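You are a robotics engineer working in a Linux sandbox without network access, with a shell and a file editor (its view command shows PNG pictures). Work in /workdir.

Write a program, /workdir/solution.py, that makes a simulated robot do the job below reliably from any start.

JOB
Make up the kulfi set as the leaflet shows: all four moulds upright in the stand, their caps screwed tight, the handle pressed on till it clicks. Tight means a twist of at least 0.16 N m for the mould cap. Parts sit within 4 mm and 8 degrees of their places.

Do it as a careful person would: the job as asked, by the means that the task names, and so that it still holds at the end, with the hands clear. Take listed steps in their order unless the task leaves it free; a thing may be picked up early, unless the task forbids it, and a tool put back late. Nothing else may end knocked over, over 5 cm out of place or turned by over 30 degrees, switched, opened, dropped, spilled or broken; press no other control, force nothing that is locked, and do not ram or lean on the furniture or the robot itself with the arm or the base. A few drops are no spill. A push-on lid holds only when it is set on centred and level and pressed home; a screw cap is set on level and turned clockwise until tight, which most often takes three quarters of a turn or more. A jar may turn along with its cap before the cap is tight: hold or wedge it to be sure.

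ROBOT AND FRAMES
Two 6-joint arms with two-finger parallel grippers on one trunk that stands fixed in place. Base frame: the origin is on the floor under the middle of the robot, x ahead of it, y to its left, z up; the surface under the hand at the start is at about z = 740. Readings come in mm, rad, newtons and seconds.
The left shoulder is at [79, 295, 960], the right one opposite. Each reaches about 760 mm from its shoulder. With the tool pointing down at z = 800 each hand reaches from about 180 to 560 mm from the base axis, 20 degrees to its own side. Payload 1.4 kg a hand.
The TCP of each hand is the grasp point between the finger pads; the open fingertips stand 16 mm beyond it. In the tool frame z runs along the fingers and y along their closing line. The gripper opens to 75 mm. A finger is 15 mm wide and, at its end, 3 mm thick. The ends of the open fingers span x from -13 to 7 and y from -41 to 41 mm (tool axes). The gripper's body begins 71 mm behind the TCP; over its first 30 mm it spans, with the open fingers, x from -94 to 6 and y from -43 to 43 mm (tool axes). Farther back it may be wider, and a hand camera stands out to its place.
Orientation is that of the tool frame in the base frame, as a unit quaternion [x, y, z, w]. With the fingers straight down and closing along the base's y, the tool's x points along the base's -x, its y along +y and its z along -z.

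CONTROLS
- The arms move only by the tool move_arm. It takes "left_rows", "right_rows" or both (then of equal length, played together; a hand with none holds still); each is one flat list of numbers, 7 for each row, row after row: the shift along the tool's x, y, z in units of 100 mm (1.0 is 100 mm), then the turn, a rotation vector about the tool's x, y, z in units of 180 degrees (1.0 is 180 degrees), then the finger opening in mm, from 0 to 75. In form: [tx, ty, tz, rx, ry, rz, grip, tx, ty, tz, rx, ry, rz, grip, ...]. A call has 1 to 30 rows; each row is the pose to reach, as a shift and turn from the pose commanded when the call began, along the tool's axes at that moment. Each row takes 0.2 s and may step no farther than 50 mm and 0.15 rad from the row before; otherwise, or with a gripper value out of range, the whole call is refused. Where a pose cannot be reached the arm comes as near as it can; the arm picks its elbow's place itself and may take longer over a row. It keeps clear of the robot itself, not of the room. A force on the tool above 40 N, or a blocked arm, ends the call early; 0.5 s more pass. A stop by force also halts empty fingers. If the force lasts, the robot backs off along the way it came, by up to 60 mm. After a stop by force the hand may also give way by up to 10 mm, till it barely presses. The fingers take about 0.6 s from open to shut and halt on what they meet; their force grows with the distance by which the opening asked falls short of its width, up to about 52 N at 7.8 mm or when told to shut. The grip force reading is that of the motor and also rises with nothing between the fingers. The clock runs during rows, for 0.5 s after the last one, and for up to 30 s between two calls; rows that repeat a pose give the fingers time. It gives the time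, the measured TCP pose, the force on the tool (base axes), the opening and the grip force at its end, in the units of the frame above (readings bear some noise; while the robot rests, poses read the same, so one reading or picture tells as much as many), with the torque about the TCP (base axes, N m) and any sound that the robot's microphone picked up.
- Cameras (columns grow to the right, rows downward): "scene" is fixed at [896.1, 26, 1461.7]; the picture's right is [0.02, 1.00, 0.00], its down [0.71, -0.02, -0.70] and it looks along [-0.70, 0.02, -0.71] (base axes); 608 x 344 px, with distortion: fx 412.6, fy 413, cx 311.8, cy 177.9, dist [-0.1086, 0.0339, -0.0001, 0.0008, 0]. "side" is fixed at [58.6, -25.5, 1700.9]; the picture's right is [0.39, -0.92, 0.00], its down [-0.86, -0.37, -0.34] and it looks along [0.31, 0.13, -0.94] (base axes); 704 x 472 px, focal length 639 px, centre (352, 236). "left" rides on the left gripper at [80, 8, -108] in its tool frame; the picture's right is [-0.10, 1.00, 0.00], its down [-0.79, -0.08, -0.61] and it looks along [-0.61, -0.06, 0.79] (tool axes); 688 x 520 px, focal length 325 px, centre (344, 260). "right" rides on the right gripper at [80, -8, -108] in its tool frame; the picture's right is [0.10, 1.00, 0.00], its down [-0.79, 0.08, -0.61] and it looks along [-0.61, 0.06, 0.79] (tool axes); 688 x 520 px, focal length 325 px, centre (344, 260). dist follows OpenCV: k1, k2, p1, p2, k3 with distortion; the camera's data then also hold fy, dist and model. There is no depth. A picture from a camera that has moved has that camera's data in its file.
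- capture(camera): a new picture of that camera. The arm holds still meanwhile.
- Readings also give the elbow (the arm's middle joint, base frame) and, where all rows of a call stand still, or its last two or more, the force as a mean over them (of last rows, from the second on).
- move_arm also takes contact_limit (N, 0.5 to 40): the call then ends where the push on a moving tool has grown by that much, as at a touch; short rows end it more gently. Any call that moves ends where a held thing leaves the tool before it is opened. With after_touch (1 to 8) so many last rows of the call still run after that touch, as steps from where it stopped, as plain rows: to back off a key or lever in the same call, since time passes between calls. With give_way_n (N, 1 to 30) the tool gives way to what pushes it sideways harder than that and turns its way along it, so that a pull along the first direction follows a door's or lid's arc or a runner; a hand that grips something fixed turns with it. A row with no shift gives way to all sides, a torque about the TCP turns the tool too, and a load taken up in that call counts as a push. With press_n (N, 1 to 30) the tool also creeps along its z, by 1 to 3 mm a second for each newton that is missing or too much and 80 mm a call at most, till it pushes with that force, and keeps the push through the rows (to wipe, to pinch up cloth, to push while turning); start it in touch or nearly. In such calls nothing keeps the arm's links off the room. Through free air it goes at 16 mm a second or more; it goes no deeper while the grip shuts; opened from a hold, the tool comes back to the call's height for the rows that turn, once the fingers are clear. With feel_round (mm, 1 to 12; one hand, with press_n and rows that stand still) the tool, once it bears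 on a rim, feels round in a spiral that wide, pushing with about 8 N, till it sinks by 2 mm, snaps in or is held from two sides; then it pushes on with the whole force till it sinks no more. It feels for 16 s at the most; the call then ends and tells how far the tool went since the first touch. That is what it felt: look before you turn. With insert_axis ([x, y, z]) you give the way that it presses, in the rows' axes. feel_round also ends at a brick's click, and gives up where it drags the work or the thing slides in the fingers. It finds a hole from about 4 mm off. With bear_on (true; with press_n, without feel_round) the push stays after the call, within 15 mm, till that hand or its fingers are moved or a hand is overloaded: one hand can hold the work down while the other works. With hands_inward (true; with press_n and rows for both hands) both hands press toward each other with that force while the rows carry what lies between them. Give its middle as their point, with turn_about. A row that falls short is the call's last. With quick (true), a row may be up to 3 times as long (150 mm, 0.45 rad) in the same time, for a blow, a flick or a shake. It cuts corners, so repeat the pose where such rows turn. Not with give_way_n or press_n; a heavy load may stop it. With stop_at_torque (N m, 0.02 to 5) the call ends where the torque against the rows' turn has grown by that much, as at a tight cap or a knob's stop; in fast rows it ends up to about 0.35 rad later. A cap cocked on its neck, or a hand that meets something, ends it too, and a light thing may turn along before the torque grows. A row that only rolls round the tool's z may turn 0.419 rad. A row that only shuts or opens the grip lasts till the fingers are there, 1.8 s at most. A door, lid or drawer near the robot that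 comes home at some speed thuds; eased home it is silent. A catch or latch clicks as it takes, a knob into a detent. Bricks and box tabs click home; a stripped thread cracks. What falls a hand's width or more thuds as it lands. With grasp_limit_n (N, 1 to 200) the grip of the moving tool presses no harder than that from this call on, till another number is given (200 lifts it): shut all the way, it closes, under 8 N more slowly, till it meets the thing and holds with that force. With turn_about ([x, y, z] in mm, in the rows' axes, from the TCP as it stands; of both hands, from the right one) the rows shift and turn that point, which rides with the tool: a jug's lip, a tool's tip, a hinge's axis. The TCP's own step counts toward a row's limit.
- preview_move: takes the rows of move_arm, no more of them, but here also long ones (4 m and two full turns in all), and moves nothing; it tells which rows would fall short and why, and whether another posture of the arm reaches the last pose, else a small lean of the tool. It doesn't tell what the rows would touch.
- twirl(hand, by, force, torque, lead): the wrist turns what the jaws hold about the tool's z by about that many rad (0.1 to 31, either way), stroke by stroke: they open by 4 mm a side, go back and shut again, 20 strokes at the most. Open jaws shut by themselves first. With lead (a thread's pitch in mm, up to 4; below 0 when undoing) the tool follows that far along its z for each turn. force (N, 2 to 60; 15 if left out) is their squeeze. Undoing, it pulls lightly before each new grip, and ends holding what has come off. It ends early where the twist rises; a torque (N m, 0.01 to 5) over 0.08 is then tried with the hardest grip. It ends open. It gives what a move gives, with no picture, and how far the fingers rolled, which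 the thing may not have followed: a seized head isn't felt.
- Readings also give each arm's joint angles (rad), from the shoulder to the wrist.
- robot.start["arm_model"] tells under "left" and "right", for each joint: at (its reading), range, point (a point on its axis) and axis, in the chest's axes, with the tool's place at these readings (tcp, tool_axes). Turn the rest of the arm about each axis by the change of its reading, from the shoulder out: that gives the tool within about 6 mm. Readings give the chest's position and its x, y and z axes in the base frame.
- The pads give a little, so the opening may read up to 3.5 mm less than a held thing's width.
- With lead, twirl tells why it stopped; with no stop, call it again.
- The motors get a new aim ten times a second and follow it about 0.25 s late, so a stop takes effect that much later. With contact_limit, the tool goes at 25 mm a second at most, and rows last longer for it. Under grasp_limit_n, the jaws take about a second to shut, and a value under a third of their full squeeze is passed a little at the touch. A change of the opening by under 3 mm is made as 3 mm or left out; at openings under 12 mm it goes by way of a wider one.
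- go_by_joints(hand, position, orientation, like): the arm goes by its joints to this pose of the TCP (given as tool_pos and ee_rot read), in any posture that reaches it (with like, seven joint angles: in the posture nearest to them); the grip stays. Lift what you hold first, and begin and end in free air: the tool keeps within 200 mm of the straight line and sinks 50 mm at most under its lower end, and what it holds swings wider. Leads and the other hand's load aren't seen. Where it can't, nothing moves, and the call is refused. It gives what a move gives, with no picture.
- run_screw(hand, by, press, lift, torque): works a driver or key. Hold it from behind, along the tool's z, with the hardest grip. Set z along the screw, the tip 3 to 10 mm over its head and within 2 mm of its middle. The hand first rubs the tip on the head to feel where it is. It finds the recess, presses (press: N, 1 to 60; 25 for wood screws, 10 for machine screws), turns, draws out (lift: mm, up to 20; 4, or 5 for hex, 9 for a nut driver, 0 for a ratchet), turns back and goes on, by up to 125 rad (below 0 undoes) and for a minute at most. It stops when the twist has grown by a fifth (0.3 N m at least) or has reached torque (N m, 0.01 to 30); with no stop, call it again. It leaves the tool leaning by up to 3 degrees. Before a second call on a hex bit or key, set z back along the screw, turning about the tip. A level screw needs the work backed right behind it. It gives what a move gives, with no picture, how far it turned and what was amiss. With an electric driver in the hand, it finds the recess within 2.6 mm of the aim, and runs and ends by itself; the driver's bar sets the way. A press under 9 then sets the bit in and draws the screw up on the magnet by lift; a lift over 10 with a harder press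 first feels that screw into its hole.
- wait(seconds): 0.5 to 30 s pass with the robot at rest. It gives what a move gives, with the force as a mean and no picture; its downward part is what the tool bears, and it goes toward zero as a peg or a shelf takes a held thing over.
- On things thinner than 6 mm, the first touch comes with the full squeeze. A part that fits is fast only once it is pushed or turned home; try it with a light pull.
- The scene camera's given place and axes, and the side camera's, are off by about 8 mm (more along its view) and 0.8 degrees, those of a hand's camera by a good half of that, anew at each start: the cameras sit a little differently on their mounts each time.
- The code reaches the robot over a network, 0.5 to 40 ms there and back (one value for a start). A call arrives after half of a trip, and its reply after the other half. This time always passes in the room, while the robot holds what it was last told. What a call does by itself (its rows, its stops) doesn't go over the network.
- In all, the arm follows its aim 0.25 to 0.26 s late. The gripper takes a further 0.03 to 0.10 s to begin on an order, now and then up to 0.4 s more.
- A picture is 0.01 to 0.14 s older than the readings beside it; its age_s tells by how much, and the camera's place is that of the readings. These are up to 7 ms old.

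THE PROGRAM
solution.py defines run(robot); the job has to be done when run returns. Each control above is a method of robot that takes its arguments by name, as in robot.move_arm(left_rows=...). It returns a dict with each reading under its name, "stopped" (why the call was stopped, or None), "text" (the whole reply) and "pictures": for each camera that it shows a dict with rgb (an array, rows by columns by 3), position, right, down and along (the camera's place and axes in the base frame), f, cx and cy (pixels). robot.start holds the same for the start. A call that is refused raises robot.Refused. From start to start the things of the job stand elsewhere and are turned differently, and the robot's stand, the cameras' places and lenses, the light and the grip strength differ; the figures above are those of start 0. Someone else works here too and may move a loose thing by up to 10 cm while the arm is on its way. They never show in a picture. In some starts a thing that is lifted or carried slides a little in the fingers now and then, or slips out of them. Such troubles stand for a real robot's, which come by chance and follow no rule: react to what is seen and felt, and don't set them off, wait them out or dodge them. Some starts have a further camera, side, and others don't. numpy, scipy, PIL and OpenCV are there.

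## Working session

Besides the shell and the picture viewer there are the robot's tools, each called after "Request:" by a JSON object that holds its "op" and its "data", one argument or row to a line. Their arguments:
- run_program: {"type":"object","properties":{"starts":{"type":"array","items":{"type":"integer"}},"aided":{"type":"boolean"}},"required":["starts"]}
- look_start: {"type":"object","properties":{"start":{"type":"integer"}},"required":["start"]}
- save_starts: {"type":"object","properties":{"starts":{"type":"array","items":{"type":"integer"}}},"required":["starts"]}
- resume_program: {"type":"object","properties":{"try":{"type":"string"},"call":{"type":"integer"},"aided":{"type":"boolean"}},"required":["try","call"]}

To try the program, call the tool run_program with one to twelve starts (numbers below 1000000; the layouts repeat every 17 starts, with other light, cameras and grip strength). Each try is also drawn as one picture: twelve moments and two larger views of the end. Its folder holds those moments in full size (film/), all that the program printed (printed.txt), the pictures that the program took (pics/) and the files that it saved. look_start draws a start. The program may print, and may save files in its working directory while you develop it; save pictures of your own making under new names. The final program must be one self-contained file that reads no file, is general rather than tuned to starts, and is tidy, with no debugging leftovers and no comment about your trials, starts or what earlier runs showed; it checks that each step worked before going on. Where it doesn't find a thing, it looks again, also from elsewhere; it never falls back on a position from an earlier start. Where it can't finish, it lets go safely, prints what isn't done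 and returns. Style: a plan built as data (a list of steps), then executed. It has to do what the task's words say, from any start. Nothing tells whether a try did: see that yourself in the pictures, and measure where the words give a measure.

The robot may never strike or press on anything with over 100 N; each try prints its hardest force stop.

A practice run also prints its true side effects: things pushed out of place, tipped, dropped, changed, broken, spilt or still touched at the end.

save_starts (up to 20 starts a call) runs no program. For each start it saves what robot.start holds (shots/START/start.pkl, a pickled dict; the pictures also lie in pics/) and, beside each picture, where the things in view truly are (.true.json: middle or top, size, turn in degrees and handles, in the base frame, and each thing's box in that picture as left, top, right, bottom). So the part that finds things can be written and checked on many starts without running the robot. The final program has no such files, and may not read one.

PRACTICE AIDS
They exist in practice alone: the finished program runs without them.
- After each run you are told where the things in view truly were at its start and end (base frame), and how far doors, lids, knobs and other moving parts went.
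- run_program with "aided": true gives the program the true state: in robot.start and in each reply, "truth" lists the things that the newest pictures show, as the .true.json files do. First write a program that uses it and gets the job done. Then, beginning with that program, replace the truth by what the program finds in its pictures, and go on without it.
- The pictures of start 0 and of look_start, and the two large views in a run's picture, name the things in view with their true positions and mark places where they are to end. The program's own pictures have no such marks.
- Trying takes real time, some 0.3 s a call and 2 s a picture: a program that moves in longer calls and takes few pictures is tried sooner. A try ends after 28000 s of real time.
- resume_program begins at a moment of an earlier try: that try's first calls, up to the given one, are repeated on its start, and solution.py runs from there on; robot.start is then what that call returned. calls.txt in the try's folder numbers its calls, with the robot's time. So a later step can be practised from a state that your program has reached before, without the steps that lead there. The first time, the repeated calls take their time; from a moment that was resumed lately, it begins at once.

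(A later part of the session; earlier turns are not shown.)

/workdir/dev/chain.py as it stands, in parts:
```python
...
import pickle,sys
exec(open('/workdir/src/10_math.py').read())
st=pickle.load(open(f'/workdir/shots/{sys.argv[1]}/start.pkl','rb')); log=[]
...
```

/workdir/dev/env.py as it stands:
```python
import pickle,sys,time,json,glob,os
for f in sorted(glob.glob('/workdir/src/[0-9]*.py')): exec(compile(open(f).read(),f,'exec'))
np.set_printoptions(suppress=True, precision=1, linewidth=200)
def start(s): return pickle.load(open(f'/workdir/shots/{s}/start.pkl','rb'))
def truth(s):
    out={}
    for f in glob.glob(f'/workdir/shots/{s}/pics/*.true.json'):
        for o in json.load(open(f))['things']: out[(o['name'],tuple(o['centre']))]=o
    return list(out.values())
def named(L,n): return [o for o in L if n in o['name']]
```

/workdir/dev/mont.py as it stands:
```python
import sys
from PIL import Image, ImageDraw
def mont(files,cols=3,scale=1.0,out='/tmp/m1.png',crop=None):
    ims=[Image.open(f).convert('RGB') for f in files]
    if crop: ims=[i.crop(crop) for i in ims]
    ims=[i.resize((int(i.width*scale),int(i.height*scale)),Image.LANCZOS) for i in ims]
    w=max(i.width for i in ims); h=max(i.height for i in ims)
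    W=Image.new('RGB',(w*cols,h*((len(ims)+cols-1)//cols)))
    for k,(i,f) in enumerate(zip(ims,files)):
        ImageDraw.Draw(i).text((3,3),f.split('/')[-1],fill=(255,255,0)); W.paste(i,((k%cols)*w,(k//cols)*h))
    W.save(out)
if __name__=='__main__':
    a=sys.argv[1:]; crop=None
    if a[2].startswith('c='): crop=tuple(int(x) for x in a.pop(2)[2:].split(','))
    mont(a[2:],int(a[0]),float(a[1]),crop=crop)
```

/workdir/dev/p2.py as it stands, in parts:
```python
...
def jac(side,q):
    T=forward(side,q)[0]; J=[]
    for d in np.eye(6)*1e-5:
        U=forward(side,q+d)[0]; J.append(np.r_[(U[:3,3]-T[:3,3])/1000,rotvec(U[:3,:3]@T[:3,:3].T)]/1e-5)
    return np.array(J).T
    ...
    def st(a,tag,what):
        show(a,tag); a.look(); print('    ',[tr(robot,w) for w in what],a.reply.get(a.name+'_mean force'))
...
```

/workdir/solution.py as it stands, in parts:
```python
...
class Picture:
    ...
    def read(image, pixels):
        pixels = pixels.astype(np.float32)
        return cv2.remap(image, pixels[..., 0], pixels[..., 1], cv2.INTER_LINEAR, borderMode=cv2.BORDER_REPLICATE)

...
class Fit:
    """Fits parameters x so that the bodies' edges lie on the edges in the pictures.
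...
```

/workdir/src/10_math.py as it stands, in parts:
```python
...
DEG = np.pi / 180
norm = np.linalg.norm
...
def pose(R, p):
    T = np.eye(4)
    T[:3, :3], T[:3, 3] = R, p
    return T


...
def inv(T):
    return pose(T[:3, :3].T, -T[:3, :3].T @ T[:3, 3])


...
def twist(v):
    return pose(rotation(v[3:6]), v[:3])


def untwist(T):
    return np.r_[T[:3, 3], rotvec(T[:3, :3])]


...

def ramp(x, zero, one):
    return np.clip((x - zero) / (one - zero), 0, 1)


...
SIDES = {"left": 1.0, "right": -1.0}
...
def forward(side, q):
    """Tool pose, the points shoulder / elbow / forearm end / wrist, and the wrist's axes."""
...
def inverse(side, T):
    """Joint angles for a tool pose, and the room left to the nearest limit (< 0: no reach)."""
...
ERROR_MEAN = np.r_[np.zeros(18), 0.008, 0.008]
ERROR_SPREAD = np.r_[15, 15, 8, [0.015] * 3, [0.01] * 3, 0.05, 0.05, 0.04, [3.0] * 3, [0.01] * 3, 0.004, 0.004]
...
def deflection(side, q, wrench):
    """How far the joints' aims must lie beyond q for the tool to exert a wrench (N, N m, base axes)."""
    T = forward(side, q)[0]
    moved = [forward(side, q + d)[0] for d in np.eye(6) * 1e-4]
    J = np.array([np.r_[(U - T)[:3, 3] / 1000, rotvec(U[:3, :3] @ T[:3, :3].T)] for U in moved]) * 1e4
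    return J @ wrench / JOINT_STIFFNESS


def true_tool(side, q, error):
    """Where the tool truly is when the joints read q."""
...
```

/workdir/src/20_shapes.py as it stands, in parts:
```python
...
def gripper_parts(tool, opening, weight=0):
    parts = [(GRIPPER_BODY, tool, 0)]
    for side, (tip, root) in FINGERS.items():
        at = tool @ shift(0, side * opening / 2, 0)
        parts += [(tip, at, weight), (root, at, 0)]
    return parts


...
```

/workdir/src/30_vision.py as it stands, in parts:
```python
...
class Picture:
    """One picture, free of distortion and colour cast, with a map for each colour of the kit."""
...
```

```bash
cd /workdir; cat runs/006_start0/solution.py | tail -60 | cut -c1-220; cat > /tmp/lag.py <<'E'
exec(open('/workdir/dev/env.py').read())
np.set_printoptions(precision=2)
for run,s in (('006_start0',0),('006_start13',13)):
    log=pickle.load(open(f'runs/{run}/log.pkl','rb')); st=start(s)
    print([ (e[0],type(e[3])) for e in log[:6]]); print(log[0][3])
E
python3 /tmp/lag.py
```

```text
    beta=np.arcsin(np.clip(M[1,2],-1,1)); th=np.arctan2(M[0,2],M[2,2])%(2*np.pi)
    G=(ry(th)@rx(-beta)).T@M; gam=np.arctan2(G[1,0],G[0,0])
    r=np.hypot(w[0],w[1])-20-L3*np.sin(th); h=w[2]-L3*np.cos(th); d=np.hypot(r,h)
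    c=(d*d-L1*L1-L2*L2)/(2*L1*L2); e=np.arccos(np.clip(c,-1,1))
    q2=np.arctan2(r,h)-np.arctan2(L2*np.sin(e),L1+L2*np.cos(e)); q3=e+BEND
    q=np.array([-s*psi,q2,q3,th-q2-q3,np.pi/2+s*beta,-s*gam])
    m=min((q-LO).min(),(HI-q).min(),(L1+L2-d)/100)
    return q,m
import pickle, time
DOWN=np.diag([-1.,1,-1])
def rotvec(R): return Rot.from_matrix(R).as_rotvec()
def rotm(v): return Rot.from_rotvec(v).as_matrix()
class Bot:
    def __init__(s,robot):
        s.r=robot; s.last=robot.start; s.log=[]; s.cmd={h:s.read(h) for h in SIDE}; s.grip={h:75. for h in SIDE}; s.n=0
    def read(s,h): return pose(Rot.from_quat(s.last[h+'_ee_rot']).as_matrix(),s.last[h+'_tool_pos'])
    def call(s,name,**k):
        t=time.time(); r=getattr(s.r,name)(**k); s.n+=1
        if 'left_tool_pos' in r: s.last=r
        s.log.append((name,k,r,{h:s.cmd[h].copy() for h in SIDE})); s.dt=time.time()-t
        return r
    def save(s): pickle.dump(s.log,open('log.pkl','wb'))
    def show(s,h,tag=''):
        T=s.read(h); C=s.cmd[h]; r=s.last
        print(s.n,tag,h,'t',r['t'],'pos',T[:3,3].round(1),'err',(T[:3,3]-C[:3,3]).round(1),np.degrees(rotvec(T[:3,:3]@C[:3,:3].T)).round(1),'F',r[h+'_ft_force'],'M',r[h+'_wrist_torque'],'g',r[h+'_grip_width'],r[h+'_grasp
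    def move(s,h,T,grip=None,step=35.,turn=.12,hold=0,**k):
        if grip is not None: s.grip[h]=grip
        C=s.cmd[h]; d=C[:3,:3].T@(T[:3,3]-C[:3,3]); w=rotvec(C[:3,:3].T@T[:3,:3])
        n=max(1,int(np.ceil(max(np.linalg.norm(d)/step,np.linalg.norm(w)/turn))))
        if n+hold>30:
            s.move(h,C@pose(rotm(w/2),d/2),None,step,turn,**k); return s.move(h,T,None,step,turn,hold,**k)
        rows=[]
        for i in list(range(1,n+1))+[n]*hold: rows+=list(d*i/n/100)+list(w*i/n/np.pi)+[s.grip[h]]
        s.cmd[h]=T.copy()
        r=s.call('move_arm',**{h+'_rows':[float(x) for x in rows]},**k)
        if r['stopped']: s.cmd[h]=s.read(h)
        return r
    def truth(s,name,r=None):
        t=(r or s.r.start)['truth']
        t=t['things'] if isinstance(t,dict) else t
        return [o for o in t if o['name']==name]
def P(x,y,z,yaw=0,pitch=0,roll=0): return pose(rz(np.radians(yaw))@ry(np.radians(-pitch))@DOWN@rz(np.radians(roll)),[x,y,z])
def run(robot):
    b=Bot(robot); rng=np.random.default_rng(1)
    S=np.array(b.truth('kulfi stand')[0]['centre'])
    for h,o in (('left','right'),('right','left')):
        s=SIDE[h]
        b.move(o,pose(DOWN,b.cmd[o][:3,3]*[1,1,0]+[0,0,1000])); b.move(o,P(260,-s*380,1000))
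        n=0
        while n<26:
            pitch=rng.choice([0,0,0,rng.uniform(-25,30),rng.uniform(40,65)]); az=-s*rng.uniform(10,60)
            roll=rng.uniform(-100,100) if abs(pitch)<30 else 0
            T=P(0,0,0,yaw=az,pitch=pitch,roll=roll)
            aim=T[:3,:3]@np.array([80-.42*220,0,-108+.9*220])*rng.uniform(1,1.25)
            T[:3,3]=S-aim+rng.normal(0,20,3); T[2,3]=max(T[2,3],850)
            if ik(h,T)[1]<.08 or T[0,3]>S[0]+40: continue
            n+=1; b.move(h,T); b.call('capture',camera=h)
            if n%4==0:
                for d in (6,-6): b.move(h,pose(T[:3,:3]@rotm(np.array([1,1,1])*d*.006),T[:3,3]+d)); b.move(h,T); b.call('capture',camera=h)
    b.save()
[('move_arm', <class 'dict'>), ('move_arm', <class 'dict'>), ('move_arm', <class 'dict'>), ('capture', <class 'dict'>), ('move_arm', <class 'dict'>), ('capture', <class 'dict'>)]
{'left': array([[  -1. ,   -0. ,    0. ,  321.8],
       [   0. ,    1. ,    0. ,  230.2],
       [  -0. ,    0. ,   -1. , 1019. ],
       [   0. ,    0. ,    0. ,    1. ]]), 'right': array([[  -1. ,    0. ,    0. ,  264.1],
       [   0. ,    1. ,    0. ,  -71.2],
       [   0. ,    0. ,   -1. , 1000. ],
       [   0. ,    0. ,    0. ,    1. ]])}
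[('move_arm', <class 'dict'>), ('move_arm', <class 'dict'>), ('move_arm', <class 'dict'>), ('capture', <class 'dict'>), ('move_arm', <class 'dict'>), ('capture', <class 'dict'>)]
{'left': array([[ -1.  ,   0.  ,   0.01, 269.2 ],
       [  0.  ,   1.  ,  -0.  ,  48.3 ],
       [ -0.01,   0.  ,  -1.  , 973.8 ],
       [  0.  ,   0.  ,   0.  ,   1.  ]]), 'right': array([[  -1. ,    0. ,    0. ,  318.9],
       [   0. ,    1. ,    0. , -231.5],
       [   0. ,    0. ,   -1. , 1000. ],
       [   0. ,    0. ,    0. ,    1. ]])}
```

```bash
cd /workdir; cat > /tmp/lag.py <<'E'
exec(open('/workdir/dev/env.py').read())
np.set_printoptions(precision=0)
for run,s in (('006_start0',0),('006_start13',13)):
    log=pickle.load(open(f'runs/{run}/log.pkl','rb')); st=start(s)
    for h,side in SIDES.items():
        q0=np.array(st[h+'_joint angles'])[[0,1,3,4,5,6]]; c=0
        for n,k,r,cmd in log:
            if n=='move_arm' and h+'_rows' in k:
                q=np.array(r[h+'_joint angles'])[[0,1,3,4,5,6]]
                lag=(inverse(side,cmd[h])[0]-q)*1000
                ex=[l for l in r['text'].split('\n') if not l.startswith(('left_','right_','t:','chest','left joints','right joints'))]
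                if c<14 or (ex and c<60): print(h,(q-q0)*1000,lag,ex,r['stopped'],[x for x in r if not x.startswith(('left','right'))] if ex else '')
                q0=q; c+=1
E
python3 /tmp/lag.py | cut -c1-420 | head -90
```

```text
left [ 352.  544. -259. -283.   -3.   16.] [  0.  13. -16.   4.  -2.  -9.] [] None 
left [-17.   0.   6.  -5.  -2. 260.] [-2. -4. -1.  4. -0.  7.] [] None 
left [  75.  363. -513.  153.    0.   73.] [ 3.  3. -8.  2. -0.  1.] [] None 
left [  -2. -162.  284. -119.   -2. -428.] [ 2. -8.  5. -4.  2. -5.] [] None 
left [-24.  31. -99.  81. -35. -64.] [-2. 12. -6.  7. -3. -6.] [] None 
left [ 23. -22.  92. -75.  30.  52.] [  3. -17.  12. -10.   7.   7.] [] None 
left [ 29. -49.  98. -86.  45.  65.] [ 3. -8.  6. -4.  4.  6.] [] None 
left [-21.  24. -84.  73. -33. -53.] [-5.  8. -2.  3. -5. -5.] [] None 
left [ -42. -172.  138.   46.   -5. -204.] [-2. -7.  2.  2. -0. -3.] [] None 
left [ -83.   17.  136. -150.    0. 1688.] [ 1. -5. -5.  4. -0.  5.] [] None 
left [   45.  -743.  1218. -1164.  -110. -1768.] [ -1.  -5.   9. -14.  -4.  -0.] [] None 
left [ 377.   75.  204. -547.  642.  485.] [ 4.  8.  0. -7. 10.  4.] [] None 
left [-52. -37. -13.  65. -80. -54.] [-4. -6. -4.  3. -4. -5.] [] None 
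left [ 52.  42.   8. -70.  85.  54.] [ 4.  3.  5. -2.  5.  4.] [] None 
left [10.  3.  0.  2. 14. 11.] [ 54.  58.  13. -71.  87.  58.] ["left hand out of reach, approached as far as the arm can: row 1 (row 1: the arm would meet the robot's body; short by 9.0 mm and 0.052 rad)"] None ['stopped', 'text', 't', 'chest position', 'chest axes', 'truth', 'pictures']
left [ 0.  0. 12.  2.  7. -7.] [ -3. -18.  14.  56.  21.   1.] ['left hand out of reach, approached as far as the arm can: row 1 (row 1: joint 4 at its end (1 is at the shoulder); short by 9.0 mm and 0.052 rad)'] None ['stopped', 'text', 't', 'chest position', 'chest axes', 'truth', 'pictures']
left [ -61.  -10. -331.  274.   -2.  578.] [ -28.   92. -347.  314.   21.  283.] ['left hand out of reach, approached as far as the arm can: row 6 (row 6: joint 4 at its end (1 is at the shoulder); short by 9.0 mm and 0.052 rad)'] None ['stopped', 'text', 't', 'chest position', 'chest axes', 'truth', 'pictures']
right [   2.    5. -114.  110.    0.    0.] [-1.  5. -5.  8. -0.  6.] [] None 
right [-1059.  -313.   344.   -24.     5. -1058.] [-5.  7. -6. -0. -5.  1.] [] None 
right [ 1141.  1158. -1124.   -33.    -9.  -427.] [  4.   7. -16.   8.   4.  -4.] [] None 
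right [ -274.  -945.  1791. -1677.  -342.   443.] [ -4.  -9.  15. -17.  -5.   4.] [] None 
right [ 410.  147. -302.  284.  662.  658.] [  1.   8. -12.  14.   2.   6.] [] None 
right [-197.   -9.    9.  -42. -299. -335.] [-2.  4. -5.  5. -2. -4.] [] None 
right [  7.  28. -95. 100.  39.  35.] [ 3.  4. -1.  5.  2.  8.] [] None 
right [ -5. -12.  79. -86. -35. -33.] [ -4. -12.  11.  -9.  -6.  -6.] [] None 
right [-13. -26.  87. -99. -39. -44.] [ -5.  -8.   9. -10. -12.  -8.] [] None 
right [  4.   7. -71.  80.  27.  31.] [ 5.  7. -5. 10.  6.  7.] [] None 
right [ -16.  -33.  139. -187. -149. -134.] [-2. -8.  8. -4. -6. -6.] [] None 
right [ 363.   90. -303.  487.  672.  813.] [  2.   9. -12.  16.   7.  12.] [] None 
right [ -288.   674. -1330.  1211.  -543. -2216.] [-2.  2. -2.  4. 11. -6.] [] None 
right [   6. -143.  281. -124.    9. -519.] [-108.   44.  -79.   25.    2. 3716.] ['right hand out of reach, approached as far as the arm can: row 5 (row 5: joint 6 at its end (1 is at the shoulder); short by 1.0 mm and 0.07 rad)'] None ['stopped', 'text', 't', 'chest position', 'chest axes', 'truth', 'pictures']
right [  0.  42. -64.  43.  -7.  -3.] [ -97.  -53.  123. -115.   39. 3700.] ['right hand out of reach, approached as far as the arm can: row 1 (row 1: joint 6 at its end (1 is at the shoulder); short by 6.0 mm and 0.052 rad)'] None ['stopped', 'text', 't', 'chest position', 'chest axes', 'truth', 'pictures']
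right [ -2.   7. -33.  31.  -2. -23.] [  140.  -379.   954. -1284.   326.  2402.] ['right hand out of reach, approached as far as the arm can: row 1 (row 1: joint 6 at its end (1 is at the shoulder); short by 3.0 mm and 0.07 rad)'] None ['stopped', 'text', 't', 'chest position', 'chest axes', 'truth', 'pictures']
right [  2.  43. -75.  52.   0.  -3.] [ -289.  -600.  1554. -1970.  -408.  1812.] ['right hand out of reach, approached as far as the arm can: row 1 (row 1: joint 6 at its end (1 is at the shoulder); short by 17.0 mm and 0.105 rad)'] None ['stopped', 'text', 't', 'chest position', 'chest axes', 'truth', 'pictures']
right [ 307. -130.  674. -651.  780.    3.] [ -359.   329. -1001.   777.  -790.  1449.] ['right hand out of reach, approached as far as the arm can: row 8 (row 8: joint 6 at its end (1 is at the shoulder); short by 2.0 mm and 0.052 rad)'] None ['stopped', 'text', 't', 'chest position', 'chest axes', 'truth', 'pictures']
right [  91.  -33.  107.  -62.  225. -348.] [ 425.  337. -442.  176.  551. 1469.] ['right hand out of reach, approached as far as the arm can: row 5 (row 5: joint 6 at its end (1 is at the shoulder); short by 3.0 mm and 0.105 rad)'] None ['stopped', 'text', 't', 'chest position', 'chest axes', 'truth', 'pictures']
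right [   29.   968. -1803.  1049.    73.  1831.] [ -29. -434.  904. -531.   22. 1186.] ['right hand out of reach, approached as far as the arm can: row 17 (row 17: joint 4 at its end (1 is at the shoulder); short by 5.0 mm and 0.087 rad)'] None ['stopped', 'text', 't', 'chest position', 'chest axes', 'truth', 'pictures']
right [  197.   878. -1639.  1035.   626.   763.] [ -65. -102.  237.   12. -127. 1165.] ['right hand out of reach, approached as far as the arm can: row 9 (row 9: joint 4 at its end (1 is at the shoulder); short by 6.0 mm and 0.052 rad)'] None ['stopped', 'text', 't', 'chest position', 'chest axes', 'truth', 'pictures']
right [  59.  149. -248.  330.   30. -812.] [ 332.  -80.  255. -489.  594.  203.] ['right hand out of reach, approached as far as the arm can: row 7 (row 7: joint 6 at its end (1 is at the shoulder); short by 3.0 mm and 0.087 rad)'] None ['stopped', 'text', 't', 'chest position', 'chest axes', 'truth', 'pictures']
right [ 2. -1.  0.  0.  0.  0.] [ 308.  -81.  263. -449.  553.  146.] ['right hand out of reach, approached as far as the arm can: row 1 (row 1: joint 6 at its end (1 is at the shoulder); short by 9.0 mm and 0.052 rad)'] None ['stopped', 'text', 't', 'chest position', 'chest axes', 'truth', 'pictures']
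right [  164.   806. -1659.  1638.   344.  1089.] [278.  -6.  54. -32. 398. 496.] ['right hand out of reach, approached as far as the arm can: row 15 (row 15: joint 4 at its end (1 is at the shoulder); short by 5.0 mm and 0.087 rad)'] None ['stopped', 'text', 't', 'chest position', 'chest axes', 'truth', 'pictures']
left [-114.  546. -518.  -31.    0. -455.] [-3.  2. -0.  7. -3. -3.] [] None 
left [-17. -14.  33.  -7.  -3. 272.] [-3. -8.  3.  2. -0.  3.] [] None 
left [  29.   19. -101.   75.    0. -567.] [  4.   5. -18.  17.  -0.  -2.] [] None 
left [ -71.   -7.  172. -155.    0. 1693.] [-1. -7.  5. -5. -0.  6.] [] None 
left [-30. -36.  48. -51. -30. -58.] [-0. -6.  3. -4. -2. -0.] [] None 
left [ 25.  10. -25.  35.  25.  59.] [  4.  19. -18.  11.   5.   5.] [] None 
left [ 29.  51. -66.  65.  26.  65.] [ 4.  9. -8.  4.  7.  5.] [] None 
left [-21. -28.  52. -55. -14. -56.] [-4. -4. -4.  1. -7. -4.] [] None 
left [   96.  -754.  1332. -1279.   -21. -1749.] [ -2. -10.   2.   1.  -6.  -7.] [] None 
left [ 335.   92.  131. -438.  635.  442.] [ 2.  7.  1. -7.  4.  2.] [] None 
left [ -541.   -83.    89.   -45. -1005.  -693.] [ -8.   3. -12.  21. -13. -11.] [] None 
left [ 470.   57. -304.  549.  888.  839.] [ 5.  4. -5. 12.  2.  8.] [] None 
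left [-42. -12. -14.  34. -71. -64.] [-2. -9. -5. 10. -6. -2.] [] None 
left [ 44.  14.   7. -30.  69.  70.] [3. 2. 2. 8. 4. 2.] [] None 
left [21. 14.  0.  0. 35. 38.] [ 32.  19.   7. -14.  48.  42.] ["left hand out of reach, approached as far as the arm can: row 1 (row 1: the arm would meet the robot's body; short by 5.0 mm and 0.035 rad)"] None ['stopped', 'text', 't', 'chest position', 'chest axes', 'truth', 'pictures']
left [  -5.   84. -248.  153.   -5. -293.] [  37.   96. -421.  324.    5. -836.] ['left hand out of reach, approached as far as the arm can: row 3 (row 3: joint 4 at its end (1 is at the shoulder); short by 7.0 mm and 0.07 rad)'] None ['stopped', 'text', 't', 'chest position', 'chest axes', 'truth', 'pictures']
left [  517. -1201.  1611.  -413.    -4.   516.] [-1504.   181.  -470.   291.     9. -2376.] ['left hand out of reach, approached as far as the arm can: row 10 (row 10: joint 6 at its end (1 is at the shoulder); short by 12.0 mm and 0.0 rad)'] None ['stopped', 'text', 't', 'chest position', 'chest axes', 'truth', 'pictures']
right [  3.  -9. 104. -94.   3.   4.] [-0. -3. -1.  0.  2.  1.] [] None 
right [-523. -211.  210.   -7.    5. -519.] [-17.   3.   4.  -2.  -3. -20.] [] None 
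right [  902.   188.   652. -1657.  -242.    81.] [ 13.  12.   5. -15.  -1.  -2.] [] None 
right [ 433.   63. -230.  402.  729.  839.] [ 6.  8. -6.  6. 12. 10.] [] None 
right [ -384.   761. -1272.  1098.  -485.   -59.] [ -4.  12. -20.   7.  -5.  -4.] [] None 
right [   93.  -153.   143.    14.    -3. -2166.] [-1. -4. -1.  1. -2. -6.] [] None 
right [  8.  -2. -14. -16.  26.  40.] [  5.   4. -14.   1.   8.   3.] [] None 
right [ -5.   0.  16.   9. -25. -40.] [-4. -2. -3.  8. -3. -6.] [] None 
right [-14.   0.   3.  24. -31. -47.] [-3. -4. 16.  2. -6. -9.] [] None 
right [  5.   2.  -3. -14.  24.  40.] [ 5. -4. -3. -2.  4.  1.] [] None 
right [   7.  -88.  153.  -68.    2. -440.] [-111.   39.  -62.   16.    2. 3635.] ['right hand out of reach, approached as far as the arm can: row 5 (row 5: joint 6 at its end (1 is at the shoulder); short by 1.0 mm and 0.14 rad)'] None ['stopped', 'text', 't', 'chest position', 'chest axes', 'truth', 'pictures']
right [  14. -136.  278. -143.    5.   89.] [-168.  334. -563.  224.   -3. 3588.] [] None 
right [ -5.  -2.  -9.  10.  -1. -91.] [ -57.  381. -759.  373.   -2. 3137.] ['right hand out of reach, approached as far as the arm can: row 2 (row 2: joint 6 at its end (1 is at the shoulder); short by 13.0 mm and 0.122 rad)'] None ['stopped', 'text', 't', 'chest position', 'chest axes', 'truth', 'pictures']
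right [ 0.  0. -2.  0.  0.  0.] [  47.  515. -819.  302.   -2.  828.] ['right hand out of reach, approached as far as the arm can: row 1 (row 1: joint 6 at its end (1 is at the shoulder); short by 2.0 mm and 0.105 rad)'] None ['stopped', 'text', 't', 'chest position', 'chest axes', 'truth', 'pictures']
right [ 0. 12. -9. 12.  1.  2.] [  24.  475. -725.  263.  -56.  773.] ['right hand out of reach, approached as far as the arm can: row 1 (row 1: joint 6 at its end (1 is at the shoulder); short by 9.0 mm and 0.052 rad)'] None ['stopped', 'text', 't', 'chest position', 'chest axes', 'truth', 'pictures']
right [  150.  -206.   394.  -196.   -10. -2096.] [  59.  371. -513.  162.   -7.  636.] ['right hand out of reach, approached as far as the arm can: row 20 (row 20: joint 6 at its end (1 is at the shoulder); short by 1.0 mm and 0.052 rad)'] None ['stopped', 'text', 't', 'chest position', 'chest axes', 'truth', 'pictures']
right [ 0.  0.  2. -2.  2.  0.] [  38.  369. -487.  179.  -50.  585.] ['right hand out of reach, approached as far as the arm can: row 1 (row 1: joint 6 at its end (1 is at the shoulder); short by 9.0 mm and 0.052 rad)'] None ['stopped', 'text', 't', 'chest position', 'chest axes', 'truth', 'pictures']
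right [    9.   335.  -427.   525.  -118. -1609.] [ 262.  232. -163.  -89.  405.  110.] ['right hand out of reach, approached as far as the arm can: row 13 (row 13: joint 6 at its end (1 is at the shoulder); short by 3.0 mm and 0.07 rad)'] None ['stopped', 'text', 't', 'chest position', 'chest axes', 'truth', 'pictures']
```

```bash
cd /workdir; ls runs/015_start0/pics | head -30; ls runs/007_start0/pics | head -40; python3 dev/mont.py 2 1.0 $(ls runs/015_start0/pics/*left.png | head -5 | tail -4)
```

```text
000_left.json
000_left.png
000_right.json
000_right.png
000_scene.json
000_scene.png
000_side.json
000_side.png
021_left.json
021_left.png
023_left.json
023_left.png
026_left.json
026_left.png
029_left.json
029_left.png
033_left.json
033_left.png
039_right.json
039_right.png
050_right.json
050_right.png
052_right.json
052_right.png
060_right.json
060_right.png
061_scene.json
061_scene.png
000_left.json
000_left.png
000_right.json
000_right.png
000_scene.json
000_scene.png
000_side.json
000_side.png
016_left.json
016_left.png
022_left.json
022_left.png
026_left.json
026_left.png
028_left.json
028_left.png
031_left.json
031_left.png
034_right.json
034_right.png
042_right.json
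042_right.png
050_right.json
050_right.png
060_right.json
060_right.png
061_side.json
061_side.png
062_scene.json
062_scene.png
```

View /tmp/m1.png

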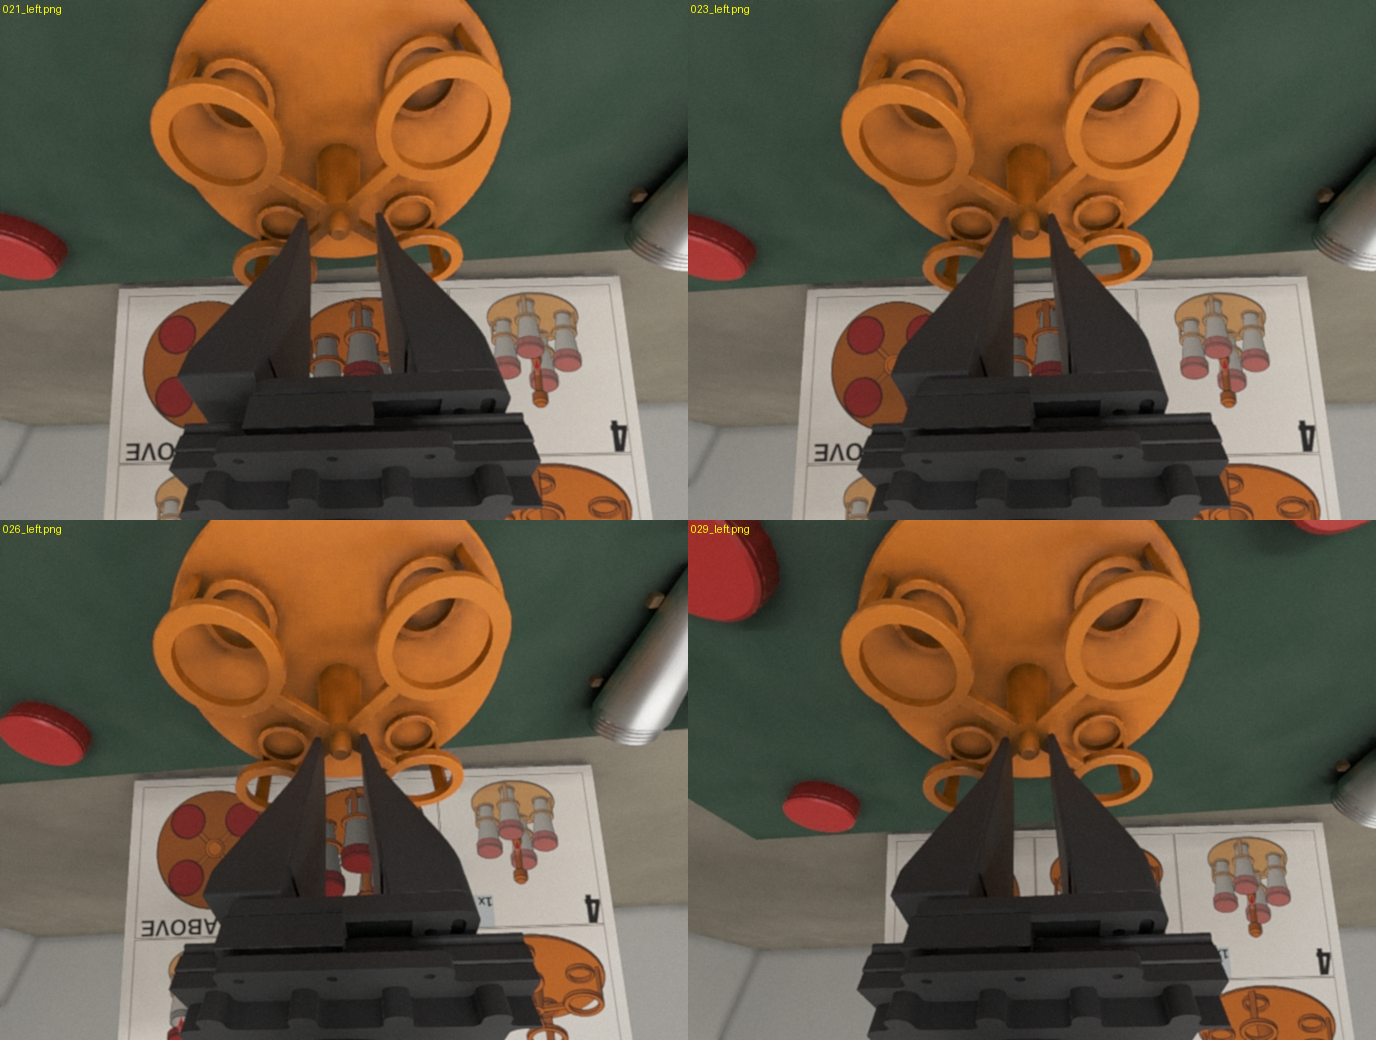

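```bash
cd /workdir
cat > src/40_arm.py <<'E'
# ---------------------------------------------------------------- an arm and its camera

OPEN = 75.0
ROW_MM, ROW_RAD, MOST_ROWS = 40.0, 0.13, 28
JOINT_FRICTION = np.array([3, 4, 4, 4, 4, 5]) * 1e-3
MOST_TRIM = 0.03


class Failed(Exception):
    """A step did not work out."""


def camera_mount(side):
    axes = [[-0.0975 * side, -0.7869, -0.6093], [0.9952, -0.0773 * side, -0.0594 * side], [0, -0.6122, 0.7906]]
    return pose(Rotation.from_matrix(axes).as_matrix(), (79.5, 7.8 * side, -108.2))


class Arm:
    """Moves one arm in true, calibrated poses and takes pictures with its camera.

    The joints are soft springs with friction: trim is how far their aims lie beyond the posture
    that is wanted, heading the way each was last sent. held is a part, posed in the tool's frame.
    """

    def __init__(self, robot, name):
        self.robot, self.name, self.side = robot, name, SIDES[name]
        self.reply = robot.start
        self.error, self.sightings = ERROR_MEAN.copy(), []
        self.error_covariance = np.diag(ERROR_SPREAD**2)
        self.mount = camera_mount(self.side)
        self.command, self.grip, self.held = self.read_pose(), OPEN, None
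        self.trim, self.heading = np.zeros(6), np.zeros(6)

    # readings
    def reading(self, key):
        return np.array(self.reply[f"{self.name}_{key}"], float)

    def read_pose(self):
        T = forward(self.side, self.reading("joint angles")[[0, 1, 3, 4, 5, 6]])[0]
        return pose(T[:3, :3], self.reading("tool_pos"))

    def joints(self):
        return inverse(self.side, self.read_pose())[0]

    def opening(self):
        return float(self.reading("grip_width"))

    def tool(self, q=None):
        return true_tool(self.side, self.joints() if q is None else q, self.error)

    def holding(self):
        """Where the held part is, in the base frame."""
        return self.tool() @ self.held.pose

    def solve(self, T, rounds=3):
        """The joint readings at which the tool truly is at T, and the room left to the limits."""
        aim = T
        for _ in range(rounds):
            q = inverse(self.side, aim)[0]
            aim = forward(self.side, q)[0] @ inv(self.tool(q)) @ T
        return inverse(self.side, aim)

    # motion
    def send(self, aims, **options):
        """Plays poses (as the joints read them) as rows."""
        for first in range(0, len(aims), MOST_ROWS):
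            part = aims[first:first + MOST_ROWS]
            steps = [untwist(inv(self.command) @ T) for T in part]
            rows = [float(v) for s in steps for v in (*s[:3] / 100, *s[3:] / np.pi, self.grip)]
            self.reply = self.robot.move_arm(**{f"{self.name}_rows": rows}, **options)
            trouble = self.reply["stopped"] or ("out of reach" if "out of reach" in self.reply["text"] else None)
            if trouble:
                self.command, self.trim = self.read_pose(), np.zeros(6)
                raise Failed(f"the {self.name} arm stopped: {trouble}")
            for q in np.diff([inverse(self.side, T)[0] for T in [self.command] + part], axis=0):
                self.heading = np.where(abs(q) > 1e-3, np.sign(q), self.heading)
            self.command = part[-1]

    def play(self, postures, mm=ROW_MM, rad=ROW_RAD, rest=0):
        """Moves the aim straight from posture to posture in short enough rows, then rests for some rows."""
        rows, last = [], self.command
        for aim in (forward(self.side, q)[0] for q in postures):
            step = untwist(inv(last) @ aim)
            n = max(1, int(np.ceil(max(norm(step[:3]) / mm, norm(step[3:]) / rad))))
            rows += [last @ twist(step * (i + 1) / n) for i in range(n)]
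            last = aim
        self.send(rows + [last] * rest)

    def line(self, *goals, force=(0, 0, 0), moment=(0, 0, 0), **pace):
        """Moves the tool in straight lines through true poses, pushing there with a force and moment."""
        postures = []
        for T in goals:
            q, room = self.solve(T)
            if room < 0:
                raise Failed(f"the {self.name} arm cannot reach {T[:3, 3].round()}")
            postures.append(q + self.trim + deflection(self.side, q, np.r_[force, moment]))
        self.play(postures, **pace)

    def follow(self, path):
        """Moves through postures, straight in joint space."""
        self.trim = np.zeros(6)
        self.play(between([self.joints()] + path, 0.11), mm=46, rad=0.145, rest=1)

    def settle(self, T, within=0.7, tries=6):
        """Works the joints' friction out till the tool rests at T. Tells how far off it still is."""
        goal = self.solve(T)[0]
        for left in range(tries, -1, -1):
            off = untwist(inv(self.tool()) @ T)
            if not left or (norm(off[:3]) < within and norm(off[3:]) < within * DEG):
                return norm(off[:3])
            miss = goal - self.joints()
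            turning = (np.sign(miss) != self.heading) & (abs(miss) > 1e-3)
            self.trim = np.clip(self.trim + 0.9 * miss + turning * np.sign(miss) * JOINT_FRICTION, -MOST_TRIM, MOST_TRIM)
            self.line(T, rest=1)

    def set_grip(self, opening, squeeze=200):
        self.grip = float(opening)
        self.send([self.command] * 3, grasp_limit_n=squeeze)

    # camera
    def look(self):
        picture = Picture(self.robot.capture(camera=self.name)["pictures"][self.name], on_hand=True)
        picture.camera = self.tool() @ self.mount
        picture.own_parts = gripper_parts(inv(self.mount), self.opening())
        return picture

    def fit_mount(self, pictures):
        """Finds how the camera sits on the hand from the outline of the fingers."""
        nominal = camera_mount(self.side)
        layout = lambda x: [gripper_parts(inv(nominal @ twist(x)), self.opening(), 1)] * len(pictures)
        fits = [Fit(pictures, layout, [3.5] * 3 + [0.003] * 3, (20, 12, 6, 3, 3), (0, dy, 0, 0, 0, 0))
                for dy in (0, -4, 4)]
        self.mount = nominal @ twist(max(fits, key=lambda fit: fit.found).x)

    def camera_doubt(self, q):
        """Covariance of the camera's pose at these joints, in its own frame."""
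        base = inv(self.tool(q) @ self.mount)
        J = np.array([untwist(base @ true_tool(self.side, q, self.error + d) @ self.mount) * 100
                      for d in np.diag(ERROR_SPREAD / 100)]).T / ERROR_SPREAD
        return J @ self.error_covariance @ J.T + np.diag([0.7] * 3 + [0.002] * 3) ** 2

    def learn(self, camera, covariance):
        """Refits the arm's errors with the measured pose of its camera as it stands."""
        floor = np.diag([0.4] * 3 + [0.0015] * 3) ** 2
        self.sightings.append((self.joints(), inv(camera), np.linalg.inv(np.linalg.cholesky(covariance + floor))))

        def misses(z):
            error = ERROR_MEAN + z * ERROR_SPREAD
            return np.concatenate([z] + [white @ untwist(seen @ true_tool(self.side, q, error) @ self.mount)
                                         for q, seen, white in self.sightings])

        result = least_squares(misses, (self.error - ERROR_MEAN) / ERROR_SPREAD, loss="soft_l1", f_scale=2.0, max_nfev=8)
        self.error = ERROR_MEAN + result.x * ERROR_SPREAD
        self.error_covariance = np.linalg.inv(result.jac.T @ result.jac) * np.outer(ERROR_SPREAD, ERROR_SPREAD)


E
python3 - <<'E'
import re
p='/workdir/src/10_math.py'; s=open(p).read()
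s=s.replace('''def ramp(x, zero, one):''','''def between(path, step):
    """Points along a path, after its first, no farther apart than step in any coordinate."""
    return [a + (b - a) * s for a, b in zip(path, path[1:])
            for s in np.linspace(0, 1, 2 + int(abs(b - a).max() / step))[1:]]


def ramp(x, zero, one):''')
open(p,'w').write(s)
E
cat > /tmp/t.py <<'E'
exec(open('/workdir/dev/env.py').read())
np.set_printoptions(precision=2)
for run in ('006_start0','006_start13'):
    log=pickle.load(open(f'runs/{run}/log.pkl','rb'))
    for h,side in SIDES.items():
        E=[]
        for n,k,r,c in log:
            if n=='move_arm':
                q=np.array(r[h+'_joint angles'])[[0,1,3,4,5,6]]; T=forward(side,q)[0]; E.append(np.r_[T[:3,3]-r[h+'_tool_pos'],1000*(inverse(side,pose(T[:3,:3],r[h+'_tool_pos']))[0]-q)])
        E=np.array(E); print(run,h,E.mean(0),E.std(0),abs(E).max(0))
print({k:(v if k not in('pictures','truth','text') else '') for k,v in r.items()})
print([ (n,list(r.keys())) for n,k,r,c in log if n=='capture'][0])
for s in range(17):
    st=start(s); print(s,st['chest position'],np.array(st['chest axes']).ravel(), st['left_tool_pos'],st['right_tool_pos'],list(st['pictures']))
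E
python3 /tmp/t.py
```

```text
006_start0 left [ 0.46 -0.17 -0.12 -0.45 -1.66  2.11 -0.39 -0.01 -0.44] [0.29 0.22 0.29 0.92 1.36 1.85 1.41 0.52 0.79] [0.92 0.77 1.   3.07 4.85 7.63 5.21 2.7  1.69]
006_start0 right [ 0.23  0.02 -0.08 -0.09 -1.19  1.12  0.17  0.01 -0.14] [0.36 0.29 0.27 0.95 2.25 4.51 2.51 0.4  0.92] [ 0.91  1.08  1.15  2.57 19.72 39.54 19.9   1.55  2.67]
006_start13 left [ 0.27  0.03 -0.03  0.76 -0.58  0.93 -0.32  0.03  0.75] [0.23 0.26 0.22 0.77 1.35 2.44 1.34 0.36 0.69] [ 1.    0.69  0.77  2.93  5.56 10.02  4.71  1.94  2.93]
006_start13 right [ 0.28  0.11 -0.22 -0.7  -1.22  0.28  1.16 -0.1  -0.78] [0.46 0.3  0.3  0.77 1.35 1.64 1.32 0.33 0.93] [1.22 0.84 0.84 2.72 2.63 6.5  5.25 1.59 3.98]
{'stopped': None, 'text': '', 'taken': '', 'truth': '', 'pictures': ''}
('capture', ['stopped', 'text', 'taken', 'truth', 'pictures'])
0 [0.1, 0.4, 960.0] [1. 0. 0. 0. 1. 0. 0. 0. 1.] [321.8, 230.2, 1019.0] [264.1, -71.2, 972.9] ['scene', 'right', 'left', 'side']
1 [0.0, 0.0, 959.9] [ 1.  0.  0. -0.  1.  0.  0.  0.  1.] [297.5, 153.3, 973.3] [316.6, -101.0, 972.8] ['scene', 'right', 'left', 'side']
2 [-0.0, 0.0, 960.0] [1. 0. 0. 0. 1. 0. 0. 0. 1.] [310.1, 124.9, 972.9] [299.8, -145.4, 1013.2] ['scene', 'right', 'left', 'side']
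3 [-0.1, 0.1, 960.1] [1. 0. 0. 0. 1. 0. 0. 0. 1.] [338.6, 202.3, 973.2] [314.7, -107.7, 973.0] ['scene', 'right', 'left', 'side']
4 [0.1, 0.1, 960.0] [1. 0. 0. 0. 1. 0. 0. 0. 1.] [319.9, 231.4, 972.7] [288.7, -424.9, 1008.3] ['scene', 'right', 'left', 'side']
5 [0.1, 0.1, 960.1] [ 1.  0.  0. -0.  1.  0.  0.  0.  1.] [337.1, 205.6, 972.9] [279.2, -441.5, 971.9] ['scene', 'right', 'left', 'side']
6 [0.0, -0.0, 960.1] [ 1.  0.  0. -0.  1.  0.  0.  0.  1.] [311.2, 237.9, 1025.6] [270.1, -31.9, 973.2] ['scene', 'right', 'left', 'side']
7 [-0.2, -0.1, 960.1] [1. 0. 0. 0. 1. 0. 0. 0. 1.] [314.3, 110.6, 973.2] [308.1, -126.0, 973.0] ['scene', 'right', 'left', 'side']
8 [-0.0, 0.0, 959.7] [1. 0. 0. 0. 1. 0. 0. 0. 1.] [339.1, 201.3, 973.3] [319.7, -94.4, 972.6] ['scene', 'right', 'left', 'side']
9 [0.1, 0.2, 959.9] [1. 0. 0. 0. 1. 0. 0. 0. 1.] [301.9, 140.3, 1009.0] [317.6, -100.3, 972.6] ['scene', 'right', 'left', 'side']
10 [0.1, -0.0, 959.9] [1. 0. 0. 0. 1. 0. 0. 0. 1.] [327.4, 219.2, 973.2] [260.6, -77.9, 1019.8] ['scene', 'right', 'left', 'side']
11 [0.0, -0.2, 960.1] [1. 0. 0. 0. 1. 0. 0. 0. 1.] [319.0, 94.2, 973.7] [337.3, -202.8, 972.6] ['scene', 'right', 'left', 'side']
12 [0.1, 0.1, 960.2] [ 1.  0.  0. -0.  1.  0.  0.  0.  1.] [263.2, 464.9, 972.4] [309.0, -126.2, 972.8] ['scene', 'right', 'left', 'side']
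13 [0.1, 0.1, 960.0] [1. 0. 0. 0. 1. 0. 0. 0. 1.] [269.2, 48.3, 973.8] [318.9, -231.5, 1022.9] ['scene', 'right', 'left', 'side']
14 [0.1, 0.1, 960.0] [1. 0. 0. 0. 1. 0. 0. 0. 1.] [266.1, 64.5, 973.0] [246.1, -483.1, 1032.2] ['scene', 'right', 'left', 'side']
15 [0.1, -0.2, 960.2] [ 1.  0.  0. -0.  1.  0.  0.  0.  1.] [306.4, 129.2, 973.1] [265.0, -72.8, 996.9] ['scene', 'right', 'left', 'side']
16 [-0.1, -0.1, 959.9] [ 1.  0.  0. -0.  1.  0.  0.  0.  1.] [269.7, 46.6, 994.4] [302.8, -249.4, 973.1] ['scene', 'right', 'left', 'side']
```

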